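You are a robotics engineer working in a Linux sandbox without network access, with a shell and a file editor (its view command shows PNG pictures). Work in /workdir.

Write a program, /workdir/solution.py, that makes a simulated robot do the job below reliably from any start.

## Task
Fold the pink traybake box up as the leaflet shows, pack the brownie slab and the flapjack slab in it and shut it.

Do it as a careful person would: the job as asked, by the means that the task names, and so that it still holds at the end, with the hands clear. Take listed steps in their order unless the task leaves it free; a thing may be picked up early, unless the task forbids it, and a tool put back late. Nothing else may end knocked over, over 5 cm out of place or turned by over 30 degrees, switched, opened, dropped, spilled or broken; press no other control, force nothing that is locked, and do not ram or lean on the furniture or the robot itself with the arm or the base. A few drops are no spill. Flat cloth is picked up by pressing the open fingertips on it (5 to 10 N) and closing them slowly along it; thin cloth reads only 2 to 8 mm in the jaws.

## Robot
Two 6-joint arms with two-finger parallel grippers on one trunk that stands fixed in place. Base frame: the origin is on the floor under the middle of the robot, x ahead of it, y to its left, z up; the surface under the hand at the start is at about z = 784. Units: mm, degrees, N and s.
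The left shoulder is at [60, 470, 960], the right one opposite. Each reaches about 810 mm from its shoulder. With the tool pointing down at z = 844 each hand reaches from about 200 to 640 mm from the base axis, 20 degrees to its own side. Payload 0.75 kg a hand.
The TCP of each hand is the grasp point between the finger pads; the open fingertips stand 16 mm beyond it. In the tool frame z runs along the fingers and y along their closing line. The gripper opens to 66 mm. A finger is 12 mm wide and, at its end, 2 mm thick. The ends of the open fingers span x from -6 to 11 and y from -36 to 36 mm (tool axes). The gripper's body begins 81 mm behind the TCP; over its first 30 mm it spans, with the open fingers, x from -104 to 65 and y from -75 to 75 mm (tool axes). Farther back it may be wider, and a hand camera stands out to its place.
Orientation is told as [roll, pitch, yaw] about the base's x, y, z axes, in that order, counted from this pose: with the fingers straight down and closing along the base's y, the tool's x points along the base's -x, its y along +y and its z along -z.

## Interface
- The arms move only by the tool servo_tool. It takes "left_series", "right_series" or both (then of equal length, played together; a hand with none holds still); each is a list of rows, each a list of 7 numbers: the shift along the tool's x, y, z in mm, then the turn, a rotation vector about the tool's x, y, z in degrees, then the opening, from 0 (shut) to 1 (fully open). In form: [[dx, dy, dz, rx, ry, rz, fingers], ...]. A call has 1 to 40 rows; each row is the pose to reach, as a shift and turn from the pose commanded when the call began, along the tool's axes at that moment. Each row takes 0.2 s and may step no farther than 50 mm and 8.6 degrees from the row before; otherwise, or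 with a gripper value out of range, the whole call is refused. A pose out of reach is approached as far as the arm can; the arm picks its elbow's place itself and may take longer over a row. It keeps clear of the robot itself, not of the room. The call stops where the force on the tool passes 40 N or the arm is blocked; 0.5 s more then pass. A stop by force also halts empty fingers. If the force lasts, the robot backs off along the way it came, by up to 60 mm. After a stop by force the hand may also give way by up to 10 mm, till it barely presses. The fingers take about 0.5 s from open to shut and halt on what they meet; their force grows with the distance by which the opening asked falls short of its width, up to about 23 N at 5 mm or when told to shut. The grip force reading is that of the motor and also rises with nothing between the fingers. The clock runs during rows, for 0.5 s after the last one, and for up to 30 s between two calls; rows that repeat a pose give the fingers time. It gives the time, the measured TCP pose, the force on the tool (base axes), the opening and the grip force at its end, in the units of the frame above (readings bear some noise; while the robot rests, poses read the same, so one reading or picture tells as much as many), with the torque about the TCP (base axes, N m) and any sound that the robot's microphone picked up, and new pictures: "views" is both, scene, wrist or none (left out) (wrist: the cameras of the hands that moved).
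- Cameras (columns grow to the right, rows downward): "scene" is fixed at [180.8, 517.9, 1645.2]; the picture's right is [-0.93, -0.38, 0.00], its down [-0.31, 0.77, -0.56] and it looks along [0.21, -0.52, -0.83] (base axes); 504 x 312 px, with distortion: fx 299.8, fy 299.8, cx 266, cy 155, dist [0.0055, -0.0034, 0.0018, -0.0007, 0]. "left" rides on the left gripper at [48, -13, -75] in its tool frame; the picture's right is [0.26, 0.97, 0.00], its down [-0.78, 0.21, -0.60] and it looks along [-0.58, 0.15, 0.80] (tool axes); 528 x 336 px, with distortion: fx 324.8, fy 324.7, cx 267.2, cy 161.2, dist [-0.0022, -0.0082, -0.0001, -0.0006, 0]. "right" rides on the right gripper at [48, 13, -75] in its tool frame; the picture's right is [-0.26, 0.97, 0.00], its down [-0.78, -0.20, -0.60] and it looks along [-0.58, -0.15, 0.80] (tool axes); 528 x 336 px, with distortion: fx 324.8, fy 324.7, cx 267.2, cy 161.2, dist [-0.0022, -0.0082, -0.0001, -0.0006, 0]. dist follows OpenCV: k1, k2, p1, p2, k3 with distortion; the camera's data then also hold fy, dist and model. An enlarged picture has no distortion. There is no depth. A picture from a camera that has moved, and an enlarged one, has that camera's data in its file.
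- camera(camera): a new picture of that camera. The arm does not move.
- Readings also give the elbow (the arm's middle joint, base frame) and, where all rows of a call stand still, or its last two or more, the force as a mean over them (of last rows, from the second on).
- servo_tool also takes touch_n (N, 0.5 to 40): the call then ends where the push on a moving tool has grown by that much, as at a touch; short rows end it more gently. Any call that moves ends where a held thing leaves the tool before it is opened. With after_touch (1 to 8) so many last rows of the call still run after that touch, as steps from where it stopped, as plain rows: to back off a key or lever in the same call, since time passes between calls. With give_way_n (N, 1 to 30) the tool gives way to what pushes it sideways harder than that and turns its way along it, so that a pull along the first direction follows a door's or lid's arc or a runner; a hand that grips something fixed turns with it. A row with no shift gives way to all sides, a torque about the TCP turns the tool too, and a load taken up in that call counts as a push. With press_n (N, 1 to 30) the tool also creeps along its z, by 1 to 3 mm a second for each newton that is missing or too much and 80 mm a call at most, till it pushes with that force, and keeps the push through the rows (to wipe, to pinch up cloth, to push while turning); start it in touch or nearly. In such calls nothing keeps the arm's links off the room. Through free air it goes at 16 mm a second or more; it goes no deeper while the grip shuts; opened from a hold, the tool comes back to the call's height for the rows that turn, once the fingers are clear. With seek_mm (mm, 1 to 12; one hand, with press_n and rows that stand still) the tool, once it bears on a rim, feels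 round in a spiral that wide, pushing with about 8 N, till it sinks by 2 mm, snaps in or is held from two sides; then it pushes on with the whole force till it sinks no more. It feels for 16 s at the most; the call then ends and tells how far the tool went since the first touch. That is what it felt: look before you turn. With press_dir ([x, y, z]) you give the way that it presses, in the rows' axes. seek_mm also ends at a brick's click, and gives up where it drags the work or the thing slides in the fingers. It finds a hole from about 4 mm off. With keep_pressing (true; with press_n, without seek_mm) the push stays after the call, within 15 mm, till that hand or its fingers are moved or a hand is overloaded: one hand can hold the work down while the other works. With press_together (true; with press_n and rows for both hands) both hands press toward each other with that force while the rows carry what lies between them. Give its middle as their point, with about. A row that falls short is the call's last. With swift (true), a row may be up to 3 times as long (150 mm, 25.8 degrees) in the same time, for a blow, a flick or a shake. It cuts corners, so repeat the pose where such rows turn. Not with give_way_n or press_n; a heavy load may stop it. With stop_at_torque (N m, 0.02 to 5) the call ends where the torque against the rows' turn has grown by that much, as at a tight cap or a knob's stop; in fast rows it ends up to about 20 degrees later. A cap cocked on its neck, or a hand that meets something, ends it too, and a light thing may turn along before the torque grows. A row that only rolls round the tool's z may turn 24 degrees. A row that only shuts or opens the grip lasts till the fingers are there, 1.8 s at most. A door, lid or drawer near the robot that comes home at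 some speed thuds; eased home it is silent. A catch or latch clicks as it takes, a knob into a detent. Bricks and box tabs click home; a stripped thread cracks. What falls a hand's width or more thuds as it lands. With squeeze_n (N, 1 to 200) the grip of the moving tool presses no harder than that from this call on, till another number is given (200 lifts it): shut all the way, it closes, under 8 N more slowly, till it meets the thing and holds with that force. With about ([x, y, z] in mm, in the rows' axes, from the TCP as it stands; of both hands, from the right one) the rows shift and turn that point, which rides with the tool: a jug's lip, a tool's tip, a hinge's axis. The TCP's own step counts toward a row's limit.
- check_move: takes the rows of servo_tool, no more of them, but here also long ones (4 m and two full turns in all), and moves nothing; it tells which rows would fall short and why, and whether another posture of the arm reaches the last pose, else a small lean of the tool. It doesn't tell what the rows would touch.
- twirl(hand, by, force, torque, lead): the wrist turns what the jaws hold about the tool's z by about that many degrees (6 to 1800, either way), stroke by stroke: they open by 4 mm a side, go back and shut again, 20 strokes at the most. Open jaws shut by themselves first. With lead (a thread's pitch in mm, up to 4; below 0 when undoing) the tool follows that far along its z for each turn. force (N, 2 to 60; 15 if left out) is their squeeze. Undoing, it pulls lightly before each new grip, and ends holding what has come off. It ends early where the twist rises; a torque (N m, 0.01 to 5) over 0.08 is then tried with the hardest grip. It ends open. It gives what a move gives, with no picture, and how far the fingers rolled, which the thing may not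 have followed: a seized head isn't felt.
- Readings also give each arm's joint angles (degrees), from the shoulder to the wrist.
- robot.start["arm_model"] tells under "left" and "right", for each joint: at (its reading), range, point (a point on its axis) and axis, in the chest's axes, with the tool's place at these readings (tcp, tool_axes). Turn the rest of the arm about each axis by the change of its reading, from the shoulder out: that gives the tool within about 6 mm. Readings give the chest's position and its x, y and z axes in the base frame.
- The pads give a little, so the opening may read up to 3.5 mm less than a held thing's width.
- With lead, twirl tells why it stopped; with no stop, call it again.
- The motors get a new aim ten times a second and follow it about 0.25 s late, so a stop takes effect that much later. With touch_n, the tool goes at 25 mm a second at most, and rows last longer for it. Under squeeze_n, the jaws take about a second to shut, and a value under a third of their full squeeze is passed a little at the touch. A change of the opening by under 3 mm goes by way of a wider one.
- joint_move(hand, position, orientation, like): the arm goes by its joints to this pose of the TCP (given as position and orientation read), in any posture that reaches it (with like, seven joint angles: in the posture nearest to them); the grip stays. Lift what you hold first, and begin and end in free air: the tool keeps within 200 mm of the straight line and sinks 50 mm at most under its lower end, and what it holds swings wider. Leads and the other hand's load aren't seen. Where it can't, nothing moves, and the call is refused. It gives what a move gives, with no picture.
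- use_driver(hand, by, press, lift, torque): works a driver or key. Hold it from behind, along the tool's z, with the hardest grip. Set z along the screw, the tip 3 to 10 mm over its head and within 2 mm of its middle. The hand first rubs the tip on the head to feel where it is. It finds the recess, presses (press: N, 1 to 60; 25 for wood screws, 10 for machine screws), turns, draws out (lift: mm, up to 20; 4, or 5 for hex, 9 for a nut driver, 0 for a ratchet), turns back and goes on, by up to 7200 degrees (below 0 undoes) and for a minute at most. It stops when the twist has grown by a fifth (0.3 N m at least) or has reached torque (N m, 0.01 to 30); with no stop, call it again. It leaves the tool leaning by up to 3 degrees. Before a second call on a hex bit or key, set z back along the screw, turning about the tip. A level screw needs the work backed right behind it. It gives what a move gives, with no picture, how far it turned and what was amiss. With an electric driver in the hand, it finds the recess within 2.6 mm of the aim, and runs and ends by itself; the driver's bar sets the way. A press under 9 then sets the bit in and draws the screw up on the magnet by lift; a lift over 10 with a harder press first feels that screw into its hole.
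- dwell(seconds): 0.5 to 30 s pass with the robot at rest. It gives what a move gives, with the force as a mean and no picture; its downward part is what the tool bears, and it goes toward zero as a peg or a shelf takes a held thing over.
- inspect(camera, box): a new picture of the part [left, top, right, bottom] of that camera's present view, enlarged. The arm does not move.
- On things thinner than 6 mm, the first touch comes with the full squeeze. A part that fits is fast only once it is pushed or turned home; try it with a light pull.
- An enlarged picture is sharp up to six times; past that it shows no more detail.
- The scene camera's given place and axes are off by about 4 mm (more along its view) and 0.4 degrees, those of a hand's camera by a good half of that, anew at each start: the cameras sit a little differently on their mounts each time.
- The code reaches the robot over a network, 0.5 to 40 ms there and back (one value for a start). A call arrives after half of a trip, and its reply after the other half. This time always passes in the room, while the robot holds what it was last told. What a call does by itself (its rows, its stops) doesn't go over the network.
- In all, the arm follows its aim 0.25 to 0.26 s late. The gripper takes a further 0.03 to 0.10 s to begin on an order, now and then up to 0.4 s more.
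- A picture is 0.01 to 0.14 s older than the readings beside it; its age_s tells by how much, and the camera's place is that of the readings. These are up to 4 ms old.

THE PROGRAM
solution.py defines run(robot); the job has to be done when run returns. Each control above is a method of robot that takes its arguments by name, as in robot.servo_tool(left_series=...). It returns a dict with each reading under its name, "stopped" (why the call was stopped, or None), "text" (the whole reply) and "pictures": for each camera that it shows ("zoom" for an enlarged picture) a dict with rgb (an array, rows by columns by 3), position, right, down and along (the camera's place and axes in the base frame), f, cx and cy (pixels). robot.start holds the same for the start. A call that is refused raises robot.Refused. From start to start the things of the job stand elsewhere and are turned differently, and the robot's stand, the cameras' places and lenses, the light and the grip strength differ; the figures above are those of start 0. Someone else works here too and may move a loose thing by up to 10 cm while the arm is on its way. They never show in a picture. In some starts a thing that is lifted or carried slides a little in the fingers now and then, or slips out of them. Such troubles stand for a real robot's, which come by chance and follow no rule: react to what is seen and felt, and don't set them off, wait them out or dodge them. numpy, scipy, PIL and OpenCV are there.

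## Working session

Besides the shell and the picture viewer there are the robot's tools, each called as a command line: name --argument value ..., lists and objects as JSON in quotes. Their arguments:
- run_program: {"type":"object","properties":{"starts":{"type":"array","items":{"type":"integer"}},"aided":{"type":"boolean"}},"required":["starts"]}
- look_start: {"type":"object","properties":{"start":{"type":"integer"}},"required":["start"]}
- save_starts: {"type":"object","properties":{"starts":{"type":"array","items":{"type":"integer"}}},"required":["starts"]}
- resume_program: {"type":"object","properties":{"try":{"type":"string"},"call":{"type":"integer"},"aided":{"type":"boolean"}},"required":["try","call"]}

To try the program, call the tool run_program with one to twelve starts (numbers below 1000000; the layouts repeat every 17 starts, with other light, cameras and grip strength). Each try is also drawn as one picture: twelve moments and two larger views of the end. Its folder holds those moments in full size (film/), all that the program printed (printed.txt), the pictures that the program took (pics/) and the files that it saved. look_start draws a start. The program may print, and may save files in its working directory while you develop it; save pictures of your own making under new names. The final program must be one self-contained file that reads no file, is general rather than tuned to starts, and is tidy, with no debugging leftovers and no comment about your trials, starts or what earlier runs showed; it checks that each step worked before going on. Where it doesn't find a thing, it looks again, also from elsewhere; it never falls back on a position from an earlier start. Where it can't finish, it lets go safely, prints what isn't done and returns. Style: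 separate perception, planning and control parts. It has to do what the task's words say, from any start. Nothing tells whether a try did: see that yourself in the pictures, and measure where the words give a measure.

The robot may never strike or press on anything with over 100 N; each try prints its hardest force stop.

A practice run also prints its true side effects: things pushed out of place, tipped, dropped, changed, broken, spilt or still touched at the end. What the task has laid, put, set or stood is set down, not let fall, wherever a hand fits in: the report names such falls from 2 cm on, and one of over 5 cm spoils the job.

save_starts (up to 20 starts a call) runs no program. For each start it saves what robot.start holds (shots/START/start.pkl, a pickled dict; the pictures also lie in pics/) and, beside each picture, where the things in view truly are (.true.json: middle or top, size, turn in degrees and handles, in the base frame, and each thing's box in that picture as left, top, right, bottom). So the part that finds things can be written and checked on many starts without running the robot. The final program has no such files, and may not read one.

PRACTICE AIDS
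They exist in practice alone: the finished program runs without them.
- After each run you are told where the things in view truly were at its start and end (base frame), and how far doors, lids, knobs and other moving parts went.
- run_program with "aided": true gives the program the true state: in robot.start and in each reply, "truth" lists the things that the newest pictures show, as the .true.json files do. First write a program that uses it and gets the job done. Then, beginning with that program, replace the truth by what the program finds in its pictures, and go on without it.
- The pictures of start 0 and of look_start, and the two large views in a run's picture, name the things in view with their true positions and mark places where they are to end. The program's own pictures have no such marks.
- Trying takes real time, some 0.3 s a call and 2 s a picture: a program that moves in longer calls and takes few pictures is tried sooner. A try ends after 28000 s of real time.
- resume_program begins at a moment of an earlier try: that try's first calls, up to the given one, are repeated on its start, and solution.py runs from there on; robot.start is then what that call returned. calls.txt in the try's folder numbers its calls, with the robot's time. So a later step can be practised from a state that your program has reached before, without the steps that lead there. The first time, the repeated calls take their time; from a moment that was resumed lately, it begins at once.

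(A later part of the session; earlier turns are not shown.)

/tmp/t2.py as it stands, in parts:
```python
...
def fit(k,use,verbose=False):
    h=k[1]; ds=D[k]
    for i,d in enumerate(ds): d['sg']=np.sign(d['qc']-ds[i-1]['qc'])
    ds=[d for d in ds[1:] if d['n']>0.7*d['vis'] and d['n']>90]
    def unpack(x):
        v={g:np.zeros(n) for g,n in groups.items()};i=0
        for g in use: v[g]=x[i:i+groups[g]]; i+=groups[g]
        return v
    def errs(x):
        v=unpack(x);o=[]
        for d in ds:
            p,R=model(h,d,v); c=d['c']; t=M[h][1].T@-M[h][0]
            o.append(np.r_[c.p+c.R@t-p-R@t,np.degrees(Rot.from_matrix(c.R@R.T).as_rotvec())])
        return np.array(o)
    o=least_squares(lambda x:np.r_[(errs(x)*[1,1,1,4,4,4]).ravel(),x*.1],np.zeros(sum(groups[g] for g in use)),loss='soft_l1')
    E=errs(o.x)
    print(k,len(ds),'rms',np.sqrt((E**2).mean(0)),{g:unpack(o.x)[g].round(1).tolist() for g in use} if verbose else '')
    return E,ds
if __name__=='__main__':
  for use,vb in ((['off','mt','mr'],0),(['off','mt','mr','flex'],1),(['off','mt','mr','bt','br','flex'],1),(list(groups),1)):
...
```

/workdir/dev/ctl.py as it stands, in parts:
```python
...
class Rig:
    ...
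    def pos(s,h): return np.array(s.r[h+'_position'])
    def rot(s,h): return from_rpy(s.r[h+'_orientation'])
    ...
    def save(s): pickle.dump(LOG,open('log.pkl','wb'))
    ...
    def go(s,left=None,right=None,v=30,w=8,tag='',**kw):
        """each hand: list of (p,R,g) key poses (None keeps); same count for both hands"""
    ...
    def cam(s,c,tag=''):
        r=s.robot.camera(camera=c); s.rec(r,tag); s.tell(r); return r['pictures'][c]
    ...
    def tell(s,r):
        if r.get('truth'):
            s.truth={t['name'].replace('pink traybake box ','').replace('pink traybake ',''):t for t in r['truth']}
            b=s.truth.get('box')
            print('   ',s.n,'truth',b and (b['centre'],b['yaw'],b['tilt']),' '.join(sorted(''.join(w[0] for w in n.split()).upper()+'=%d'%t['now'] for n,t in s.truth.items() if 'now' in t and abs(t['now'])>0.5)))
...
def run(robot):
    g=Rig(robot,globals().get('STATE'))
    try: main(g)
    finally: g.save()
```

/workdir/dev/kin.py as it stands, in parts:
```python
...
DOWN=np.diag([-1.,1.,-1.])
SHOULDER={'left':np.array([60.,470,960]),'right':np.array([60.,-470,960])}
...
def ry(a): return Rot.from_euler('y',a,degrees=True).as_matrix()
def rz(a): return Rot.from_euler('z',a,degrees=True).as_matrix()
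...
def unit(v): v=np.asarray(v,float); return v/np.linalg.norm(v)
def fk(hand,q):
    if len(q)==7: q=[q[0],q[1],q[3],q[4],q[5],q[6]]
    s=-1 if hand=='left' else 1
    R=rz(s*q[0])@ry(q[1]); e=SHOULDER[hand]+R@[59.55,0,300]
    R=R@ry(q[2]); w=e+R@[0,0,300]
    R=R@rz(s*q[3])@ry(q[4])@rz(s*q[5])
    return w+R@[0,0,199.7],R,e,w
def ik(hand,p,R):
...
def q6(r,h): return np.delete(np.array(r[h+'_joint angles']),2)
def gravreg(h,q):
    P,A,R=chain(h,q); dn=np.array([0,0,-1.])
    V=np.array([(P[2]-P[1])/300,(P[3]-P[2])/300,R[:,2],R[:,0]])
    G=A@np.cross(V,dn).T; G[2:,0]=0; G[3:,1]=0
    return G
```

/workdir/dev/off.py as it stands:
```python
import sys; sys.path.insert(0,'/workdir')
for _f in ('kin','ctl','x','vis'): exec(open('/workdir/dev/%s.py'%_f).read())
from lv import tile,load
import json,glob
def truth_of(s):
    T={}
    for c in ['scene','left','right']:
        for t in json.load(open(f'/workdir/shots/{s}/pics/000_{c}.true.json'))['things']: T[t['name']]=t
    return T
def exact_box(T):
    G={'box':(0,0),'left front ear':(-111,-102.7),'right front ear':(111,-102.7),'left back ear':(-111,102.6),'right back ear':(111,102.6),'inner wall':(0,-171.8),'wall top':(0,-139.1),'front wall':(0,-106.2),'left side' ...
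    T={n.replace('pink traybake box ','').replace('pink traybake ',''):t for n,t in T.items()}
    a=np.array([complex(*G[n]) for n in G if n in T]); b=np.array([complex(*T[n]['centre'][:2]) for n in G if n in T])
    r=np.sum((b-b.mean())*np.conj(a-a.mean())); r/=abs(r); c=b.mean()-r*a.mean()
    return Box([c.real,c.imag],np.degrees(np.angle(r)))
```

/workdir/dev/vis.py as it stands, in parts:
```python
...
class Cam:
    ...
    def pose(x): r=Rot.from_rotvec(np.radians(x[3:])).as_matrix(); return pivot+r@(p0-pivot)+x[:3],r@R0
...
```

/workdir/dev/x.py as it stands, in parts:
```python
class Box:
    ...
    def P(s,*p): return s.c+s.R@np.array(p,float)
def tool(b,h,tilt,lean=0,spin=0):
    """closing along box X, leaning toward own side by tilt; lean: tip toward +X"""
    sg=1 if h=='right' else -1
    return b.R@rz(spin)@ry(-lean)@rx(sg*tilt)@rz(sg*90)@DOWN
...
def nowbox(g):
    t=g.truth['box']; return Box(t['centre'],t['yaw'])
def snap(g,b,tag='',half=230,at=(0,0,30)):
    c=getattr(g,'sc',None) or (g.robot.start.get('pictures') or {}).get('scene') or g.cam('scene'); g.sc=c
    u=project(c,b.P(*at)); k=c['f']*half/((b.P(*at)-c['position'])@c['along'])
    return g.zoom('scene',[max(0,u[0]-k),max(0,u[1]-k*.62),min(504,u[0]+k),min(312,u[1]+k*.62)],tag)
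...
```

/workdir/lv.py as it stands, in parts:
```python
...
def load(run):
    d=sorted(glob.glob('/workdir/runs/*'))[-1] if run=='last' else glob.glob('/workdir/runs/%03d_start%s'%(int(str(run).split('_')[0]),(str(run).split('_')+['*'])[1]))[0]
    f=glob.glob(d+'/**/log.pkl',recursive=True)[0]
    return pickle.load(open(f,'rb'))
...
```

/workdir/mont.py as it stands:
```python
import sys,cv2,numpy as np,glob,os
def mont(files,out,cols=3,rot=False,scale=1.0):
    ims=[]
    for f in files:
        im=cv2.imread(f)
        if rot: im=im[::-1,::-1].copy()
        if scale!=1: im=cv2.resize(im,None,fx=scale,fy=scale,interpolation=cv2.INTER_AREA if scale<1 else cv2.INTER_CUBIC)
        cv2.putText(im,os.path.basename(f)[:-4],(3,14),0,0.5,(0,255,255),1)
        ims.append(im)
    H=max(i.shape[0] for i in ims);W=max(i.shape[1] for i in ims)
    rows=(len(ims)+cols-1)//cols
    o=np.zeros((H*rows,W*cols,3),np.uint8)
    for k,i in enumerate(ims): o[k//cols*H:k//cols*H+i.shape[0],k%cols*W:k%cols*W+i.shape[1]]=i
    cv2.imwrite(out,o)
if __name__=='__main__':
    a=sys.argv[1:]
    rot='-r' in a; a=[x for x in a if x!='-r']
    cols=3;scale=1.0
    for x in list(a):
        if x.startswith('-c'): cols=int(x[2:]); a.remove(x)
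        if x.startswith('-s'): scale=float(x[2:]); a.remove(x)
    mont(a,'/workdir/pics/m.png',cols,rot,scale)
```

View /workdir/pics/m.png

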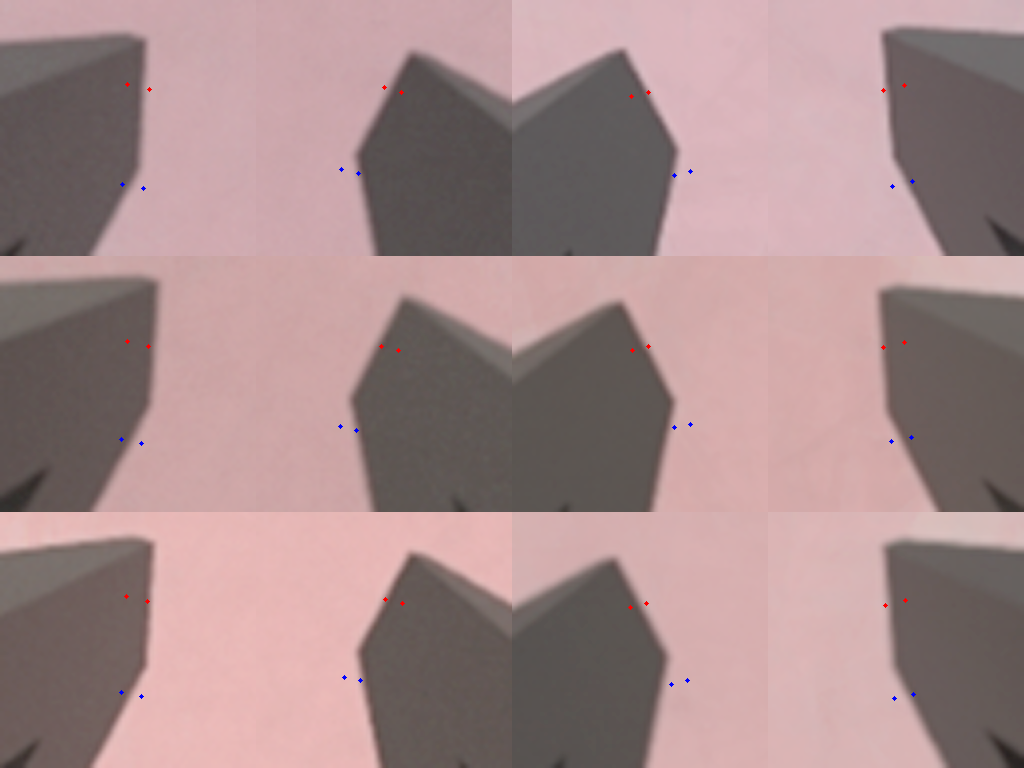

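```bash
cd /workdir && cat > /tmp/t4.py <<'EOF'
exec(open('/tmp/t2.py').read().replace("__name__=='__main__'","0").replace("return E,ds","return unpack(o.x)").replace("x*.1]","x*np.array([.3]*6+[.4]*3+[4]*3+[.25]*3+[1.4]*2+[3,1,3,3]+[.5]*2)]"))
C={}
for k in D: C.setdefault(int(k[0][2:]),{})[k[1]]={g:v.round(3).tolist() for g,v in fit(k,['off','mt','mr','bt','br','flex','ln']).items() if g not in('dirn','gs')}
open('/workdir/dev/cal.py','w').write('CAL=%r\n'%C)
for s in (10,11,15): b=exact_box(truth_of(s)); print(b.c,b.yaw)
EOF
python3 /tmp/t4.py; cat > dev/arm.py <<'EOF'
TIP=np.array([2.5,0,16.])
def rv(x): return Rot.from_rotvec(np.radians(x)).as_matrix()
def logr(R): return np.degrees(Rot.from_matrix(R).as_rotvec())
class Arm:
    FR=np.array([.11,.83,.42,.19,.2,.24])
    def __init__(s,g,h,cal):
        s.g=g; s.h=h; s.v={k:np.array(x) for k,x in cal.items()}; s.sync()
    def read(s):
        r=s.g.r; q=q6(r,s.h); q2=ik(s.h,s.g.pos(s.h),s.g.rot(s.h))
        return (q+q2)/2 if q2 is not None and np.abs(q2-q).max()<.5 else q
    def sag(s,q):
        G=gravreg(s.h,q); return np.sum(G*[[0,0,0,0],[1,.45,.15,0],[0,.5,.05,0],[0,0,.48,-.07],[0,0,.35,-.04],[0,0,0,-.15]],1)
    def sync(s):
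        s.q=s.read(); s.bias=np.zeros(6); s.dirn=np.clip((ik(s.h,*s.g.cmd[s.h][:2])+s.sag(s.q)-s.q)/s.FR,-1,1); s.pose=(*s.true(s.q),s.g.cmd[s.h][2])
    def true(s,q):
        v=s.v;h=s.h; G=gravreg(h,q); tau=G@[1,.5,.15,0]; tau[3:5]=G[3:5,2]
        q=q+v['off']; q[1:5]+=v['flex']*tau[1:5]
        p,R,e,w=fk(h,q); p=p+v['ln'][0]*unit(e-SHOULDER[h])+v['ln'][1]*unit(w-e)+R@TIP
        B=rv([*v['br'],0]); return SHOULDER[h]+B@(p-SHOULDER[h])+v['bt'],B@R
    def solve(s,p,R):
        pc,Rc=p-R@TIP,R; pc=pc-15*unit(pc-SHOULDER[s.h])
        for i in range(6):
            q=ik(s.h,pc,Rc); assert q is not None,('reach',s.h,p)
            pt,Rt=s.true(q); pc=pc+p-pt; Rc=R@Rt.T@Rc
        return q
    def row(s,p,R,g):
        q=s.solve(p,R); s.dirn=np.clip(s.dirn+(q-s.q)/.05,-1,1); s.q=q; s.pose=(p,R,g)
        return (*fk(s.h,q-s.sag(q)+s.FR*s.dirn+s.bias)[:2],g)
    def now(s): return s.true(s.read())
class Two:
    def __init__(s,g,start,b):
        s.g=g; s.b=b; s.a={h:Arm(g,h,CAL[start][h]) for h in ('left','right')}; g.show=lambda *a:None
    def jm(s,h,pose):
        q=s.a[h].solve(*pose[:2]); s.g.jm(h,*fk(h,q-s.a[h].sag(q))[:2]); s.a[h].sync()
    def mv(s,left=None,right=None,v=20,w=6,tag='',quiet=False,**kw):
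        ways={h:x for h,x in (('left',left),('right',right)) if x}; rows={h:[] for h in ways}
        for k in range(len(next(iter(ways.values())))):
            cur={h:s.a[h].pose for h in ways}; nxt={h:[c if a is None else a for a,c in zip(ways[h][k],cur[h])] for h in ways}
            r={h:logr(cur[h][1].T@nxt[h][1]) for h in ways}
            n=max(1,*[int(np.ceil(max(np.linalg.norm(nxt[h][0]-cur[h][0])/v,np.linalg.norm(r[h])/w))) for h in ways])
            for t in np.arange(1,n+1)/n:
                for h in ways: rows[h].append(s.a[h].row(cur[h][0]+t*(nxt[h][0]-cur[h][0]),cur[h][1]@rv(r[h]*t),cur[h][2]+t*(nxt[h][2]-cur[h][2])))
        r=s.g.go(**rows,v=49,w=8.5,tag=tag,**kw)
        for h in ways:
            p,R=s.a[h].now(); extra=[l for l in r['text'].split('\n') if not l.startswith(('left_','right_','chest','clock'))]
            if not quiet or r['stopped'] or extra: print(s.g.n,tag,h[0],s.b.R.T@(p-s.b.c),'err',s.b.R.T@(p-s.a[h].pose[0]),'F',r[h+'_force'],'w',r[h+'_grip_width'],r['stopped'] or '',*extra)
        return r
    def settle(s,*hs):
        for h in hs:
            a=s.a[h]; e=a.q-a.read(); a.bias+=e; a.q=a.q-e
        s.mv(**{h:[(None,None,None)] for h in hs},tag='settle')
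def at(P,R,g,side=0,x=0):
    return (np.asarray(P)-R@[x,side*33*g,0],R,g)
EOF
cat > mk.sh <<'EOF'
cd /workdir; cat dev/kin.py dev/ctl.py dev/x.py dev/cal.py dev/arm.py "$@" > solution.py; python3 -m py_compile solution.py
EOF
cat > dev/e4.py <<'EOF'
def main(g):
    b=Box([380.8,-2.5],2.2); t=Two(g,10,b)
    RL=tool(b,'left',35); RR=tool(b,'right',30,lean=-12)
    t.jm('left',at(b.P(0,250,150),RL,1)); t.jm('right',at(b.P(60,-200,150),RR,1))
    t.mv(left=[at(b.P(0,45,40),RL,1,0,5)],right=[at(b.P(150,-30,40),RR,1,-1,5)])
    t.mv(left=[at(b.P(0,45,12),RL,1,0,5)],right=[at(b.P(150,-30,10),RR,1,-1,5)],v=8)
    t.settle('left','right')
    t.mv(left=[at(b.P(0,45,-6),RL,1,0,5)],right=[at(b.P(150,-30,-1),RR,1,-1,5)],v=5)
    def R(x,z,**k): t.mv(right=[at(b.P(x,-30,z),RR,1,-1,5)],v=4,tag='%d,%d'%(x,z),**k)
    for x,z in ((136,-1),(135,10),(128,25),(110,42),(82,48),(125,45),(60,42),(110,45),(45,30),(100,45)):
        R(x,z); g.cam('right','%d,%d'%(x,z))
    snap(g,b,'end')
EOF
sh mk.sh dev/e4.py
```

```text
left [ 47.88 -12.69 -75.13] [0.89 0.81 0.51] [[0.2559, 0.9667, -0.0002], [-0.7758, 0.2052, -0.5966], [-0.5767, 0.1528, 0.8025]] [0.06 0.06 0.07]
right [ 47.48  12.64 -74.51] [0.65 0.62 0.4 ] [[-0.256, 0.9667, 0.0002], [-0.7758, -0.2054, -0.5966], [-0.5767, -0.1529, 0.8025]] [0.05 0.05 0.07]
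('6_10', 'left') 17 rms [0.79 0.8  1.1  0.15 0.3  0.11] 
('6_10', 'right') 20 rms [1.12 0.79 0.58 0.23 0.25 0.12] 
('6_28', 'left') 16 rms [0.67 0.68 0.89 0.18 0.23 0.15] 
('6_28', 'right') 21 rms [0.77 0.61 0.87 0.18 0.21 0.13] 
('6_15', 'left') 13 rms [0.51 0.57 0.59 0.15 0.14 0.1 ] 
('6_15', 'right') 18 rms [0.37 0.93 0.67 0.19 0.15 0.16] 
[381.    -2.36 784.  ] 2.1994290543991446
[454.99  19.06 784.  ] -4.4271001292317615
[438.84  97.89 784.  ] -7.844130106459377
```

run_program --starts '[10]' --aided true

```text
start 10: the program ran to its end; ended at 37 s after 27 calls; force stops 0; side effects: bake box is still touched; picture: runs/007_start10/film.png
truly, at the start (base frame, mm): pink traybake box middle [381.0, -2.0, 785.0], turned 2.0 degrees; brownie slab middle [262.0, -198.0, 793.0], turned 76.0 degrees; pink traybake box inside top [381.0, -1.0, 787.0], turned 2.0 degrees; flapjack slab middle [554.0, -204.0, 793.0], turned -17.0 degrees; pink traybake box back wall middle [377.0, 104.0, 785.0], turned to -0.0 degrees (shut 90.0, open 0.0); pink traybake box left back ear middle [266.0, 96.0, 785.0], turned to 0.0 degrees (shut 90.0, open 0.0); pink traybake box left side middle [270.0, -7.0, 785.0], turned to 0.0 degrees (shut 90.0, open 0.0); pink traybake box lid middle [373.0, 205.0, 785.0], turned to 0.0 degrees (shut 90.0, open 0.0); pink traybake box right back ear middle [488.0, 104.0, 785.0], turned to 0.0 degrees (shut 90.0, open 0.0); pink traybake box right side middle [492.0, 2.0, 785.0], turned to -0.0 degrees (shut 90.0, open 0.0); pink traybake box left lid wing middle [274.0, 204.0, 785.0], turned to 0.0 degrees (shut 90.0, open 0.0); pink traybake box front wall middle [385.0, -109.0, 785.0], turned to 0.0 degrees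 (shut 90.0, open 0.0); pink traybake box left front ear middle [274.0, -109.0, 785.0], turned to -0.0 degrees (shut 90.0, open 0.0); pink traybake box right lid wing middle [472.0, 212.0, 785.0], turned to 0.0 degrees (shut 90.0, open 0.0); pink traybake box wall top middle [386.0, -141.0, 785.0], turned to -0.0 degrees (shut 90.0, open 0.0); pink traybake box inner wall middle [388.0, -174.0, 785.0], turned to 0.0 degrees (shut 90.0, open 0.0)
truly, at the end (base frame, mm): pink traybake box middle [381.0, -6.0, 785.0], turned 1.0 degrees; brownie slab middle [262.0, -200.0, 793.0], turned 76.0 degrees; pink traybake box inside top [381.0, -4.0, 787.0], turned 1.0 degrees; flapjack slab middle [554.0, -204.0, 793.0], turned -17.0 degrees; pink traybake box back wall middle [379.0, 100.0, 785.0], turned to 0.1 degrees (shut 90.0, open 0.0); pink traybake box right side middle [492.0, -4.0, 785.0], turned to 0.8 degrees (shut 90.0, open 0.0); pink traybake box right front ear middle [494.0, -106.0, 785.0], turned to -0.0 degrees (shut 90.0, open 0.0); pink traybake box left side middle [270.0, -8.0, 785.0], turned to 0.0 degrees (shut 90.0, open 0.0); pink traybake box right back ear middle [490.0, 99.0, 785.0], turned to 0.0 degrees (shut 90.0, open 0.0); pink traybake box left back ear middle [268.0, 94.0, 785.0], turned to 0.0 degrees (shut 90.0, open 0.0); pink traybake box front wall middle [383.0, -112.0, 785.0], turned to -0.0 degrees (shut 90.0, open 0.0); pink traybake box wall top middle [384.0, -145.0, 785.0], turned to -0.0 degrees (shut 90.0, open 0.0); pink traybake box lid middle [377.0, 201.0, 785.0], turned to -0.0 degrees (shut 90.0, open 0.0); pink traybake box inner wall middle [384.0, -178.0, 785.0], turned to -0.0 degrees (shut 90.0, open 0.0);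 pink traybake box left front ear middle [272.0, -111.0, 785.0], turned to 0.4 degrees (shut 90.0, open 0.0); pink traybake box right lid wing middle [476.0, 207.0, 785.0], turned to 0.0 degrees (shut 90.0, open 0.0)
truly, parts that move: pink traybake box back wall turns from 90 (shut) to 0 (open) degrees: -0 at the start, -0 to 0.1 on the way, 0.1 at the end; pink traybake box left back ear turns from 90 (shut) to 0 (open) degrees: 0 at the start, 0 to 0 on the way, 0 at the end; pink traybake box left side turns from 90 (shut) to 0 (open) degrees: 0 at the start, 0 to 0 on the way, 0 at the end; pink traybake box lid turns from 90 (shut) to 0 (open) degrees: 0 at the start, 0 to 0 on the way, -0 at the end; pink traybake box right back ear turns from 90 (shut) to 0 (open) degrees: 0 at the start, 0 to 0 on the way, 0 at the end; pink traybake box right side turns from 90 (shut) to 0 (open) degrees: -0 at the start, -0 to 3.2 on the way, 0.8 at the end; pink traybake box left lid wing turns from 90 (shut) to 0 (open) degrees: 0 at the start, 0 to 0 on the way, 0 at the end; pink traybake box front wall turns from 90 (shut) to 0 (open) degrees: 0 at the start, 0 to 0 on the way, -0 at the end
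allow a turn about the tool's z of: [90.0, -260.0] right joints allow a turn about the tool's z of: [230.0, -110.0]
6  l [ 1.2 38.9  4.8] err [ 1.2 -2.   8. ] F [-0.2, 2.1, 10.4] w 66.1  left joints allow a turn about the tool's z of: [80.0, -260.0] right joints allow a turn about the tool's z of: [230.0, -110.0]
6  r [118.  -25.7  10.9] err [-0.2  0.   2.6] F [1.6, 0.1, 5.3] w 65.4  left joints allow a turn about the tool's z of: [80.0, -260.0] right joints allow a turn about the tool's z of: [230.0, -110.0]
7 136,-1 r [108.8 -29.4  11. ] err [ 4.6 -3.7  2.7] F [11.6, 6.5, -2.5] w 66.1  right joints allow a turn about the tool's z of: [230.0, -110.0]
    8 truth ([382.0, -4.0, 785.0], 2.0, 0) 
9 135,10 r [106.7 -33.2  14.5] err [ 3.4 -7.6 -4.8] F [6.9, 3.5, -4.6] w 66.1  right joints allow a turn about the tool's z of: [230.0, -110.0]
    10 truth ([381.0, -6.0, 785.0], 1.0, 0) RS=3
11 128,25 r [ 96.3 -26.8  33.6] err [ 0.  -1.2 -0.7] F [10.7, 6.7, -3.3] w 66.1  right joints allow a turn about the tool's z of: [230.0, -110.0]
    12 truth ([381.0, -6.0, 785.0], 1.0, 0) RS=0
13 110,42 r [ 78.5 -26.7  50.7] err [ 0.3 -1.  -0.6] F [8.6, 5.9, -2.7] w 66.1  right joints allow a turn about the tool's z of: [230.0, -110.0]
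    14 truth ([381.0, -6.0, 785.0], 1.0, 0) RS=0
15 82,48 r [ 50.5 -27.9  56.8] err [ 0.2 -2.2 -0.5] F [6.9, 4.5, -1.5] w 66.1  right joints allow a turn about the tool's z of: [230.0, -110.0]
    16 truth ([381.0, -6.0, 785.0], 1.0, 0) RS=0
17 125,45 r [ 93.  -26.7  56.4] err [-0.2 -1.   2.1] F [-7.7, -5.4, -0.5] w 66.1  right joints allow a turn about the tool's z of: [230.0, -110.0]
    18 truth ([381.0, -6.0, 785.0], 1.0, 0) RS=0
19 60,42 r [ 27.9 -27.4  50.8] err [-0.3 -1.7 -0.5] F [6.6, 4.8, -1.8] w 66.1  right joints allow a turn about the tool's z of: [240.0, -110.0]
    20 truth ([381.0, -6.0, 785.0], 1.0, 0) RS=0
21 110,45 r [ 77.1 -26.2  55.9] err [-1.1 -0.6  1.6] F [-7.0, -4.0, 0.6] w 66.1  right joints allow a turn about the tool's z of: [230.0, -110.0]
    22 truth ([381.0, -6.0, 785.0], 1.0, 0) RS=0
23 45,30 r [ 12.4 -27.2  38.8] err [-0.8 -1.5 -0.5] F [6.2, 5.2, -2.6] w 66.1  right joints allow a turn about the tool's z of: [240.0, -100.0]
    24 truth ([381.0, -6.0, 785.0], 1.0, 0) RS=0
25 100,45 r [ 68.2 -27.4  56.6] err [-0.  -1.8  2.3] F [-4.2, -4.5, 0.3] w 66.1  right joints allow a turn about the tool's z of: [230.0, -110.0]
    26 truth ([381.0, -6.0, 785.0], 1.0, 0) RS=0
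    27 truth ([381.0, -6.0, 785.0], 1.0, 0) RS=0
```

```bash
cd /workdir && python3 lv.py last -c4 -s0.75
```

```text
11
```

View /workdir/pics/m.png

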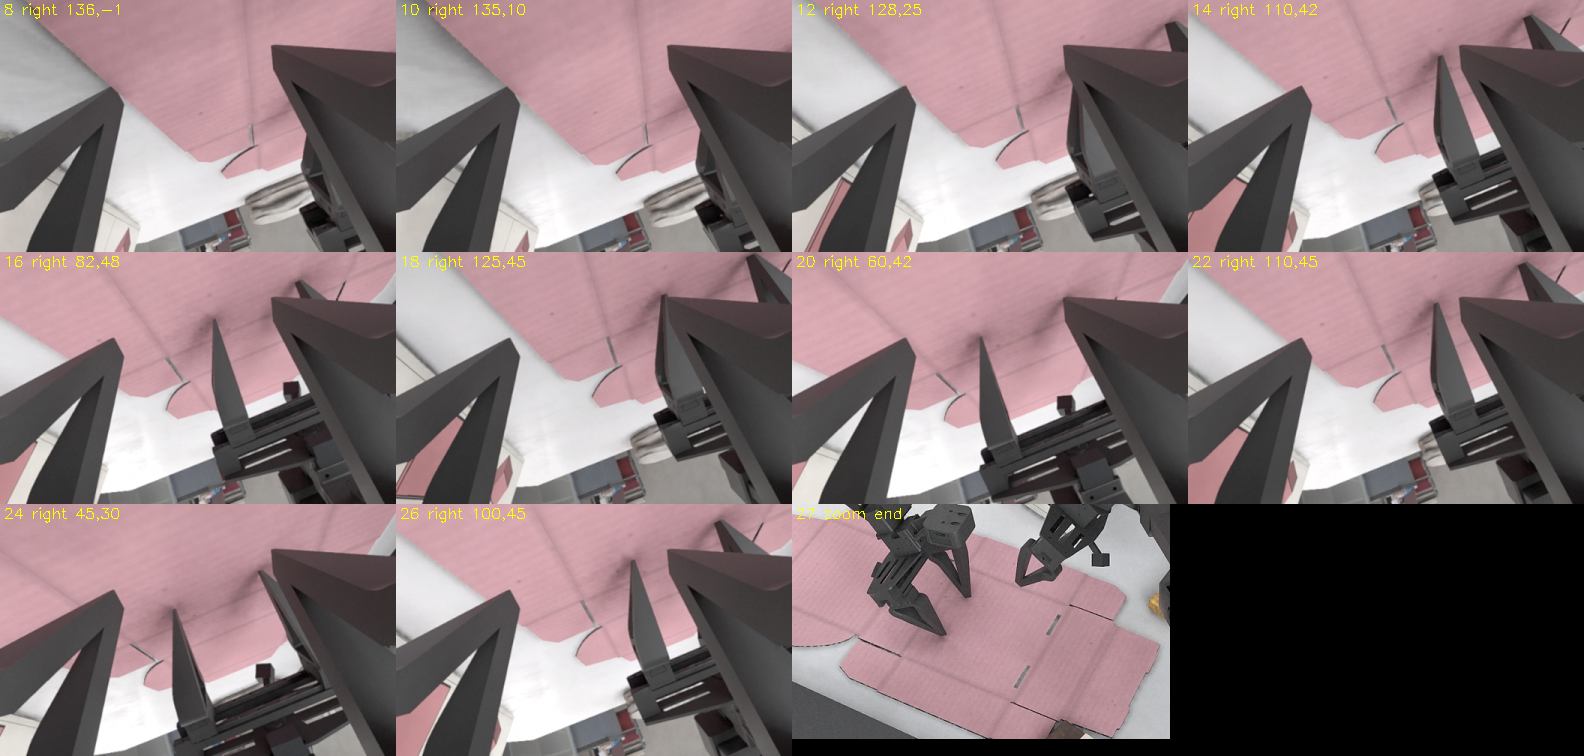

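```bash
cd /workdir && sed -i "s/('left_','right_','chest','clock')/('left','right','chest','clock')/" dev/arm.py && cat >> dev/x.py <<'EOF'
def spat(b,az,tilt,cam):
    """spatula pointing along azimuth az (deg from box +X); camera to the left (+1) or right (-1) of that way. Lower finger is side=-cam"""
    return b.R@rz(az)@ry(-tilt)@rz(-90*cam)@DOWN
EOF
cat > dev/e4.py <<'EOF'
def main(g):
    b=Box([381,-2.4],2.2); t=Two(g,10,b)
    RL=tool(b,'left',35); RR=spat(b,10,55,-1); print(RR[:,1],RR[:,0])
    t.jm('left',at(b.P(0,250,150),RL,1)); t.jm('right',at(b.P(-150,-60,120),RR,1))
    t.mv(left=[at(b.P(35,30,40),RL,1,0,5)],right=[at(b.P(-150,-30,30),RR,1,1)])
    t.mv(left=[at(b.P(35,30,12),RL,1,0,5)],right=[at(b.P(-150,-30,10),RR,1,1)],v=8)
    t.settle('left','right')
    t.mv(left=[at(b.P(35,30,-6),RL,1,0,5)],right=[at(b.P(-150,-30,-1),RR,1,1)],v=5)
    def R(x,z,tl=55,**k): t.mv(right=[at(b.P(-x,-30,z),spat(b,10,tl,-1),1,1)],v=5,tag='%d,%d'%(x,z),**k)
    for x,z in ((138,-1),(133,0),(128,6),(120,20),(140,8),(105,35),(135,15),(83,42),(125,25),(65,42),(115,35),(45,38),(100,42)):
        R(x,z); g.cam('right','%d,%d'%(x,z))
    snap(g,b,'end')
EOF
sh mk.sh dev/e4.py
```

```text
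(no output)
```

run_program --starts '[10]' --aided true

```text
start 10: the program ran to its end; ended at 39 s after 33 calls; force stops 0; side effects: bake box is still touched; picture: runs/008_start10/film.png
truly, at the start (base frame, mm): pink traybake box middle [381.0, -2.0, 785.0], turned 2.0 degrees; brownie slab middle [262.0, -198.0, 793.0], turned 76.0 degrees; pink traybake box inside top [381.0, -1.0, 787.0], turned 2.0 degrees; flapjack slab middle [554.0, -204.0, 793.0], turned -17.0 degrees; pink traybake box back wall middle [377.0, 104.0, 785.0], turned to -0.0 degrees (shut 90.0, open 0.0); pink traybake box left back ear middle [266.0, 96.0, 785.0], turned to 0.0 degrees (shut 90.0, open 0.0); pink traybake box left side middle [270.0, -7.0, 785.0], turned to 0.0 degrees (shut 90.0, open 0.0); pink traybake box lid middle [373.0, 205.0, 785.0], turned to 0.0 degrees (shut 90.0, open 0.0); pink traybake box right back ear middle [488.0, 104.0, 785.0], turned to 0.0 degrees (shut 90.0, open 0.0); pink traybake box right side middle [492.0, 2.0, 785.0], turned to -0.0 degrees (shut 90.0, open 0.0); pink traybake box left lid wing middle [274.0, 204.0, 785.0], turned to 0.0 degrees (shut 90.0, open 0.0); pink traybake box front wall middle [385.0, -109.0, 785.0], turned to 0.0 degrees (shut 90.0, open 0.0); pink traybake box left front ear middle [274.0, -109.0, 785.0], turned to -0.0 degrees (shut 90.0, open 0.0); pink traybake box right lid wing middle [472.0, 212.0, 785.0], turned to 0.0 degrees (shut 90.0, open 0.0); pink traybake box wall top middle [386.0, -141.0, 785.0], turned to -0.0 degrees (shut 90.0, open 0.0); pink traybake box inner wall middle [388.0, -174.0, 785.0], turned to 0.0 degrees (shut 90.0, open 0.0)
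truly, at the end (base frame, mm): pink traybake box middle [381.0, -2.0, 785.0], turned 2.0 degrees; brownie slab middle [262.0, -198.0, 793.0], turned 76.0 degrees; pink traybake box inside top [381.0, -1.0, 787.0], turned 2.0 degrees; flapjack slab middle [554.0, -204.0, 793.0], turned -17.0 degrees; pink traybake box back wall middle [377.0, 104.0, 785.0], turned to 0.0 degrees (shut 90.0, open 0.0); pink traybake box right side middle [492.0, 2.0, 785.0], turned to 0.0 degrees (shut 90.0, open 0.0); pink traybake box right back ear middle [488.0, 104.0, 785.0], turned to 0.0 degrees (shut 90.0, open 0.0); pink traybake box left side middle [270.0, -7.0, 785.0], turned to 0.0 degrees (shut 90.0, open 0.0); pink traybake box left front ear middle [274.0, -109.0, 785.0], turned to -0.0 degrees (shut 90.0, open 0.0); pink traybake box front wall middle [385.0, -109.0, 785.0], turned to -0.0 degrees (shut 90.0, open 0.0); pink traybake box right front ear middle [496.0, -101.0, 785.0], turned to -0.0 degrees (shut 90.0, open 0.0); pink traybake box left back ear middle [266.0, 96.0, 785.0], turned to 0.0 degrees (shut 90.0, open 0.0); pink traybake box lid middle [373.0, 205.0, 785.0], turned to -0.0 degrees (shut 90.0, open 0.0); pink traybake box wall top middle [386.0, -141.0, 785.0], turned to -0.0 degrees (shut 90.0, open 0.0); pink traybake box right lid wing middle [472.0, 212.0, 785.0], turned to 0.0 degrees (shut 90.0, open 0.0); pink traybake box inner wall middle [388.0, -174.0, 785.0], turned to -0.0 degrees (shut 90.0, open 0.0)
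truly, parts that move: pink traybake box back wall turns from 90 (shut) to 0 (open) degrees: -0 at the start, -0 to -0 on the way, 0 at the end; pink traybake box left back ear turns from 90 (shut) to 0 (open) degrees: 0 at the start, 0 to 0 on the way, 0 at the end; pink traybake box left side turns from 90 (shut) to 0 (open) degrees: 0 at the start, 0 to 0 on the way, 0 at the end; pink traybake box lid turns from 90 (shut) to 0 (open) degrees: 0 at the start, 0 to 0 on the way, -0 at the end; pink traybake box right back ear turns from 90 (shut) to 0 (open) degrees: 0 at the start, 0 to 0 on the way, 0 at the end; pink traybake box right side turns from 90 (shut) to 0 (open) degrees: -0 at the start, -0 to -0 on the way, 0 at the end; pink traybake box left lid wing turns from 90 (shut) to 0 (open) degrees: 0 at the start, 0 to 0 on the way, 0 at the end; pink traybake box front wall turns from 90 (shut) to 0 (open) degrees: 0 at the start, 0 to 0 on the way, -0 at the end
[-0.6 -0.1 -0.8] [ 0.2 -1.  -0. ]
3  l [33.8 26.8 43.4] err [-1.2  0.9  0.5] F [-4.2, 3.4, 1.5] w 66.1 
3  r [-129.3  -27.1   64.3] err [ 2.1 -0.3  7.2] F [-0.9, -4.5, 6.9] w 65.4 
4  l [34.7 26.8 36.9] err [-0.3  0.9 22. ] F [0.7, -1.3, 1.8] w 66.1 
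4  r [-129.2  -26.7   64.5] err [ 2.2  0.  27.5] F [-0.5, -4.6, 6.8] w 65.4 
5 settle l [34.7 27.5 14.5] err [-0.3  1.6 -0.4] F [0.2, -0.6, 2.4] w 66.1 
5 settle r [-129.2  -26.6   64.5] err [ 2.2  0.1 27.5] F [0.1, -5.1, 6.2] w 65.4 
6  l [34.4 27.5  9.1] err [-0.6  1.6 12.2] F [2.4, -0.3, 1.4] w 66.1 
6  r [-129.1  -26.7   64.1] err [ 2.2 -0.  38.1] F [-0.2, -3.9, 6.9] w 65.4 
7 138,-1 r [-117.6  -28.7   59.6] err [ 1.7 -2.  33.5] F [-0.8, -3.8, 2.1] w 66.1 
    8 truth ([381.0, -2.0, 785.0], 2.0, 0) 
9 133,0 r [-112.9  -26.3   61.8] err [ 1.5  0.4 34.8] F [-0.2, -0.1, -1.0] w 66.1 
    10 truth ([381.0, -2.0, 785.0], 2.0, 0) 
11 128,6 r [-107.9  -26.9   65.9] err [ 1.5 -0.2 32.9] F [-0.5, 0.4, -3.8] w 66.1 
    12 truth ([381.0, -2.0, 785.0], 2.0, 0) 
13 120,20 r [-100.2  -26.    80.6] err [ 1.2  0.7 33.6] F [-0.8, 0.0, -2.5] w 66.1 
    14 truth ([381.0, -2.0, 785.0], 2.0, 0) 
15 140,8 r [-119.3  -30.6   69.3] err [ 2.  -3.9 34.3] F [1.0, 0.4, 0.9] w 66.1 
    16 truth ([381.0, -2.0, 785.0], 2.0, 0) 
17 105,35 r [-84.4 -27.2  95.5] err [ 2.  -0.5 33.5] F [-0.3, 0.5, -3.3] w 66.1 
    18 truth ([381.0, -2.0, 785.0], 2.0, 0) 
19 135,15 r [-114.7  -30.4   75.2] err [ 1.6 -3.6 33.1] F [-0.3, 0.3, 2.0] w 66.1 
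    20 truth ([381.0, -2.0, 785.0], 2.0, 0) 
21 83,42 r [-62.4 -25.  101.7] err [ 1.9  1.7 32.7] F [0.1, 0.9, -3.2] w 66.1 
    22 truth ([381.0, -2.0, 785.0], 2.0, 0) 
23 125,25 r [-104.8  -29.4   84.6] err [ 1.6 -2.7 32.5] F [-0.6, 0.3, 1.1] w 66.1 
    24 truth ([381.0, -2.0, 785.0], 2.0, 0) 
25 65,42 r [-44.6 -25.6 103.4] err [ 1.7  1.1 34.3] F [0.8, -1.1, -2.1] w 66.1 
    26 truth ([381.0, -2.0, 785.0], 2.0, 0) 
27 115,35 r [-93.7 -26.9  95.7] err [ 2.7 -0.1 33.6] F [1.6, 5.6, -3.1] w 66.1 
    28 truth ([381.0, -2.0, 785.0], 2.0, 0) 
29 45,38 r [-25. -28.  95.] err [ 1.4 -1.3 29.9] F [-0.8, -4.6, 2.0] w 66.1 
    30 truth ([381.0, -2.0, 785.0], 2.0, 0) 
31 100,42 r [-79.1 -27.  102.6] err [ 2.2 -0.3 33.6] F [1.1, 4.9, -2.2] w 66.1 
    32 truth ([381.0, -2.0, 785.0], 2.0, 0) 
    33 truth ([381.0, -2.0, 785.0], 2.0, 0)
```

```bash
cd /workdir && python3 - <<'EOF'
exec(open('/workdir/dev/off.py').read())
L=load(8)
for e in L[2:5]: print({k:v for k,v in e['r'].items() if k not in ('pictures','truth') and not k.startswith(('left_','chest'))}, ik('right',*e['cmd']['right'][:2]))
print(fk('right',q6(L[3]['r'],'right'))[2:])
EOF
python3 mont.py runs/008_start10/film/0[237]*
```

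```text
{'stopped': None, 'clock': 7.8, 'right_position': [245.2, -47.4, 855.9], 'right_orientation': [-52.6, -2.4, 97.2], 'right_force': [-0.9, -4.5, 6.9], 'right_wrist_torque': [-0.05, 0.33, -0.01], 'right_grip_width': 65.4, 'right_finger_force': 0.1, 'right_joint angles': [85.9, 28.1, 0.0, 108.9, -70.0, 55.5, 39.2], 'right_elbow': [74.1, -277.1, 1197.2], 'right hand out of reach, approached as far as the arm can': "row 13 (row 13: the arm would meet the robot's body; short by 3.0 mm and 0.0 degrees)", "left joints allow a turn about the tool's z of": [100.0, -250.0], "right joints allow a turn about the tool's z of": [0.0, 0.0]} [ 86.1  29.  108.  -70.7  55.3  40.1]
{'stopped': None, 'clock': 8.6, 'right_position': [245.3, -47.3, 855.9], 'right_orientation': [-52.6, -2.5, 97.2], 'right_force': [-0.5, -4.6, 6.8], 'right_wrist_torque': [-0.02, 0.26, 0.01], 'right_grip_width': 65.4, 'right_finger_force': 0.0, 'right_joint angles': [85.9, 28.1, 0.0, 108.8, -70.0, 55.5, 39.2], 'right_elbow': [74.0, -277.0, 1196.0], 'right hand out of reach, approached as far as the arm can': "row 1 (row 1: the arm would meet the robot's body; short by 5.0 mm and 0.0 degrees)", "left joints allow a turn about the tool's z of": [100.0, -250.0], "right joints allow a turn about the tool's z of": [0.0, 0.0]} [ 86.2  31.9 108.  -72.6  54.6  43.5]
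{'stopped': None, 'clock': 9.3, 'right_position': [245.4, -47.2, 855.9], 'right_orientation': [-52.6, -2.5, 97.2], 'right_force': [0.1, -5.1, 6.2], 'right_wrist_torque': [-0.07, 0.27, -0.01], 'right_grip_width': 65.4, 'right_finger_force': 0.1, 'right_joint angles': [85.9, 28.1, 0.0, 108.8, -70.0, 55.5, 39.2], 'right_elbow': [74.1, -276.0, 1195.8], 'right hand out of reach, approached as far as the arm can': "row 1 (row 1: the arm would meet the robot's body; short by 27.0 mm and 1.0 degrees)", "left joints allow a turn about the tool's z of": [90.0, -250.0], "right joints allow a turn about the tool's z of": [0.0, 0.0]} [ 86.7  35.8 107.9 -74.8  53.7  47.4]
(array([  73.9, -276.7, 1196.6]), array([ 88.5, -72.2, 977.5]))
```

View /workdir/pics/m.png

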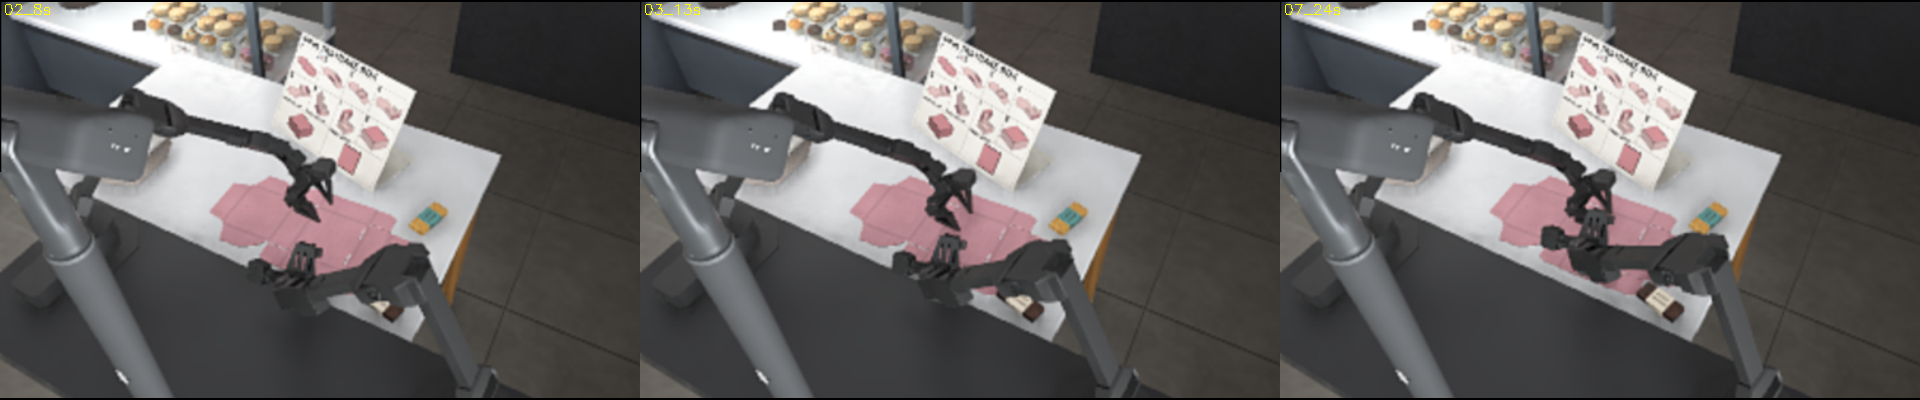

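```bash
cd /workdir && python3 - <<'EOF'
s=open('dev/arm.py').read()
s=s.replace("if not l.startswith(('left','right','chest','clock'))","if not l.startswith(('left_','right_','chest','clock','left joints','right joints'))")
s=s.replace("        return r\n    def settle","        if not quiet: s.g.tell(r)\n        return r\n    def settle").replace("tag='settle'","tag='settle',quiet=True")
open('dev/arm.py','w').write(s)
s=open('dev/ctl.py').read()
s=s.replace("    try: main(g)\n    finally: g.save()","    import sys,traceback\n    so=sys.stdout; sys.stdout=open('out.txt','w')\n    try: main(g)\n    except Exception: traceback.print_exc(file=sys.stdout); print('exception',file=so)\n    finally: g.save(); sys.stdout.close(); sys.stdout=so")
open('dev/ctl.py','w').write(s)
EOF
cat > dev/e4.py <<'EOF'
def main(g):
    b=Box([381,-2.4],2.2); t=Two(g,10,b)
    RL=tool(b,'left',35); RR=spat(b,60,55,-1)
    g.jm('right',[250,-150,950],DOWN)
    for x in (120,150,170,180,190,200,210):
        print(x,g.robot.check_move(right_series=[[250-x,0,z,0,0,0,1] for z in [0]+list(range(80,160,2))])['text'][:150].replace('\n',' '))
    t.jm('left',at(b.P(0,250,150),RL,1)); t.jm('right',at(b.P(-150,-60,120),RR,1))
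    t.mv(left=[at(b.P(35,30,40),RL,1,0,5)],quiet=1)
    t.mv(left=[at(b.P(35,30,-8),RL,1,0,5)],v=8)
    g.cam('scene')
    for az,tl,e in ((60,55,0),(75,58,0),(45,45,0),(30,35,0),(0,25,0),(0,12,0),(90,60,1),(90,45,1),(90,30,1)):
        bb=nowbox(g); R=spat(b,az,tl,-1)
        P=(lambda d,z:bb.P(-140.7+d,-20,z)) if e==0 else (lambda d,z:bb.P(20,-198+d,z))
        print('--',az,tl,e)
        t.mv(right=[at(P(-10,40),R,1,1)],quiet=1); t.mv(right=[at(P(-10,8),R,1,1)],v=8,quiet=1); t.settle('right')
        t.mv(right=[at(P(-8,-1),R,1,1)],v=4,tag='down')
        t.mv(right=[at(P(5,-1),R,1,1)],v=4,tag='in5')
        t.mv(right=[at(P(9,-1),R,1,1)],v=4,tag='in9')
        t.mv(right=[at(P(9,7),R,1,1)],v=4,tag='up')
        t.mv(right=[at(P(-12,7),R,1,1),at(P(-12,50),R,1,1)],v=10,tag='out')
EOF
sh mk.sh dev/e4.py
```

```text
(no output)
```

run_program --starts '[10]' --aided true

```text
start 10: the program ran to its end; ended at 2 s after 2 calls; force stops 0; side effects: none; picture: runs/009_start10/film.png
truly, at the start (base frame, mm): pink traybake box middle [381.0, -2.0, 785.0], turned 2.0 degrees; brownie slab middle [262.0, -198.0, 793.0], turned 76.0 degrees; pink traybake box inside top [381.0, -1.0, 787.0], turned 2.0 degrees; flapjack slab middle [554.0, -204.0, 793.0], turned -17.0 degrees; pink traybake box back wall middle [377.0, 104.0, 785.0], turned to -0.0 degrees (shut 90.0, open 0.0); pink traybake box left back ear middle [266.0, 96.0, 785.0], turned to 0.0 degrees (shut 90.0, open 0.0); pink traybake box left side middle [270.0, -7.0, 785.0], turned to 0.0 degrees (shut 90.0, open 0.0); pink traybake box lid middle [373.0, 205.0, 785.0], turned to 0.0 degrees (shut 90.0, open 0.0); pink traybake box right back ear middle [488.0, 104.0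, 785.0], turned to 0.0 degrees (shut 90.0, open 0.0); pink traybake box right side middle [492.0, 2.0, 785.0], turned to -0.0 degrees (shut 90.0, open 0.0); pink traybake box left lid wing middle [274.0, 204.0, 785.0], turned to 0.0 degrees (shut 90.0, open 0.0); pink traybake box front wall middle [385.0, -109.0, 785.0], turned to 0.0 degrees (shut 90.0, open 0.0); pink traybake box left front ear middle [274.0, -109.0, 785.0], turned to -0.0 degrees (shut 90.0, open 0.0); pink traybake box right lid wing middle [472.0, 212.0, 785.0], turned to 0.0 degrees (shut 90.0, open 0.0); pink traybake box wall top middle [386.0, -141.0, 785.0], turned to -0.0 degrees (shut 90.0, open 0.0); pink traybake box inner wall middle [388.0, -174.0, 785.0], turned to 0.0 degrees (shut 90.0, open 0.0)
truly, at the end (base frame, mm): pink traybake box middle [381.0, -2.0, 785.0], turned 2.0 degrees; brownie slab middle [262.0, -198.0, 793.0], turned 76.0 degrees; pink traybake box inside top [381.0, -1.0, 787.0], turned 2.0 degrees; flapjack slab middle [554.0, -204.0, 793.0], turned -17.0 degrees; pink traybake box left front ear middle [274.0, -109.0, 785.0], turned to -0.0 degrees (shut 90.0, open 0.0); pink traybake box wall top middle [386.0, -141.0, 785.0], turned to -0.0 degrees (shut 90.0, open 0.0); pink traybake box inner wall middle [388.0, -174.0, 785.0], turned to 0.0 degrees (shut 90.0, open 0.0); pink traybake box front wall middle [385.0, -109.0, 785.0], turned to 0.0 degrees (shut 90.0, open 0.0); pink traybake box left side middle [270.0, -7.0, 785.0], turned to 0.0 degrees (shut 90.0, open 0.0); pink traybake box back wall middle [377.0, 104.0, 785.0], turned to -0.0 degrees (shut 90.0, open 0.0); pink traybake box left back ear middle [266.0, 96.0, 785.0], turned to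 0.0 degrees (shut 90.0, open 0.0); pink traybake box lid middle [373.0, 205.0, 785.0], turned to 0.0 degrees (shut 90.0, open 0.0); pink traybake box right back ear middle [488.0, 104.0, 785.0], turned to 0.0 degrees (shut 90.0, open 0.0); pink traybake box right side middle [492.0, 2.0, 785.0], turned to -0.0 degrees (shut 90.0, open 0.0); pink traybake box left lid wing middle [274.0, 204.0, 785.0], turned to 0.0 degrees (shut 90.0, open 0.0); pink traybake box right front ear middle [496.0, -101.0, 785.0], turned to -0.0 degrees (shut 90.0, open 0.0)
truly, parts that move: pink traybake box back wall turns from 90 (shut) to 0 (open) degrees: -0 at the start, -0 to -0 on the way, -0 at the end; pink traybake box left back ear turns from 90 (shut) to 0 (open) degrees: 0 at the start, 0 to 0 on the way, 0 at the end; pink traybake box left side turns from 90 (shut) to 0 (open) degrees: 0 at the start, 0 to 0 on the way, 0 at the end; pink traybake box lid turns from 90 (shut) to 0 (open) degrees: 0 at the start, 0 to 0 on the way, 0 at the end; pink traybake box right back ear turns from 90 (shut) to 0 (open) degrees: 0 at the start, 0 to 0 on the way, 0 at the end; pink traybake box right side turns from 90 (shut) to 0 (open) degrees: -0 at the start, -0 to -0 on the way, -0 at the end; pink traybake box left lid wing turns from 90 (shut) to 0 (open) degrees: 0 at the start, 0 to 0 on the way, 0 at the end; pink traybake box front wall turns from 90 (shut) to 0 (open) degrees: 0 at the start, 0 to 0 on the way, 0 at the end
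exception
```

```bash
cd /workdir && cat > o.sh <<'EOF'
cat $(ls -d /workdir/runs/* | tail -1)/out.txt | python3 -c "
import sys,re
s=sys.stdin.read()
s=re.sub(r'\n +\d+ truth',' |',s); s=re.sub(r' +',' ',s); s=re.sub(r'\.0\b','',s).replace('[ ','[').replace(', ',' ')
print(s)"
EOF
sh o.sh
```

```text
Traceback (most recent call last):
 File "solution.py" line 115 in run
 try: main(g)
 ~~~~^^^
 File "solution.py" line 202 in main
 print(x,g.robot.check_move(right_series=[[250-x,0,z,0,0,0,1] for z in [0]+list(range(80,160,2))])['text'][:150].replace('\n',' '))
 ~~~~~~~~~~~~~~~~~~^^^^^^^^^^^^^^^^^^^^^^^^^^^^^^^^^^^^^^^^^^^^^^^^^^^^^^^^^^^^^^^^^^^^^^^
Refused: the rows must be a list of 1 to 40 entries
```

```bash
cd /workdir && sed -i 's/range(80,160,2)/range(84,160,2)/' dev/e4.py && sh mk.sh dev/e4.py
```

```text
(no output)
```

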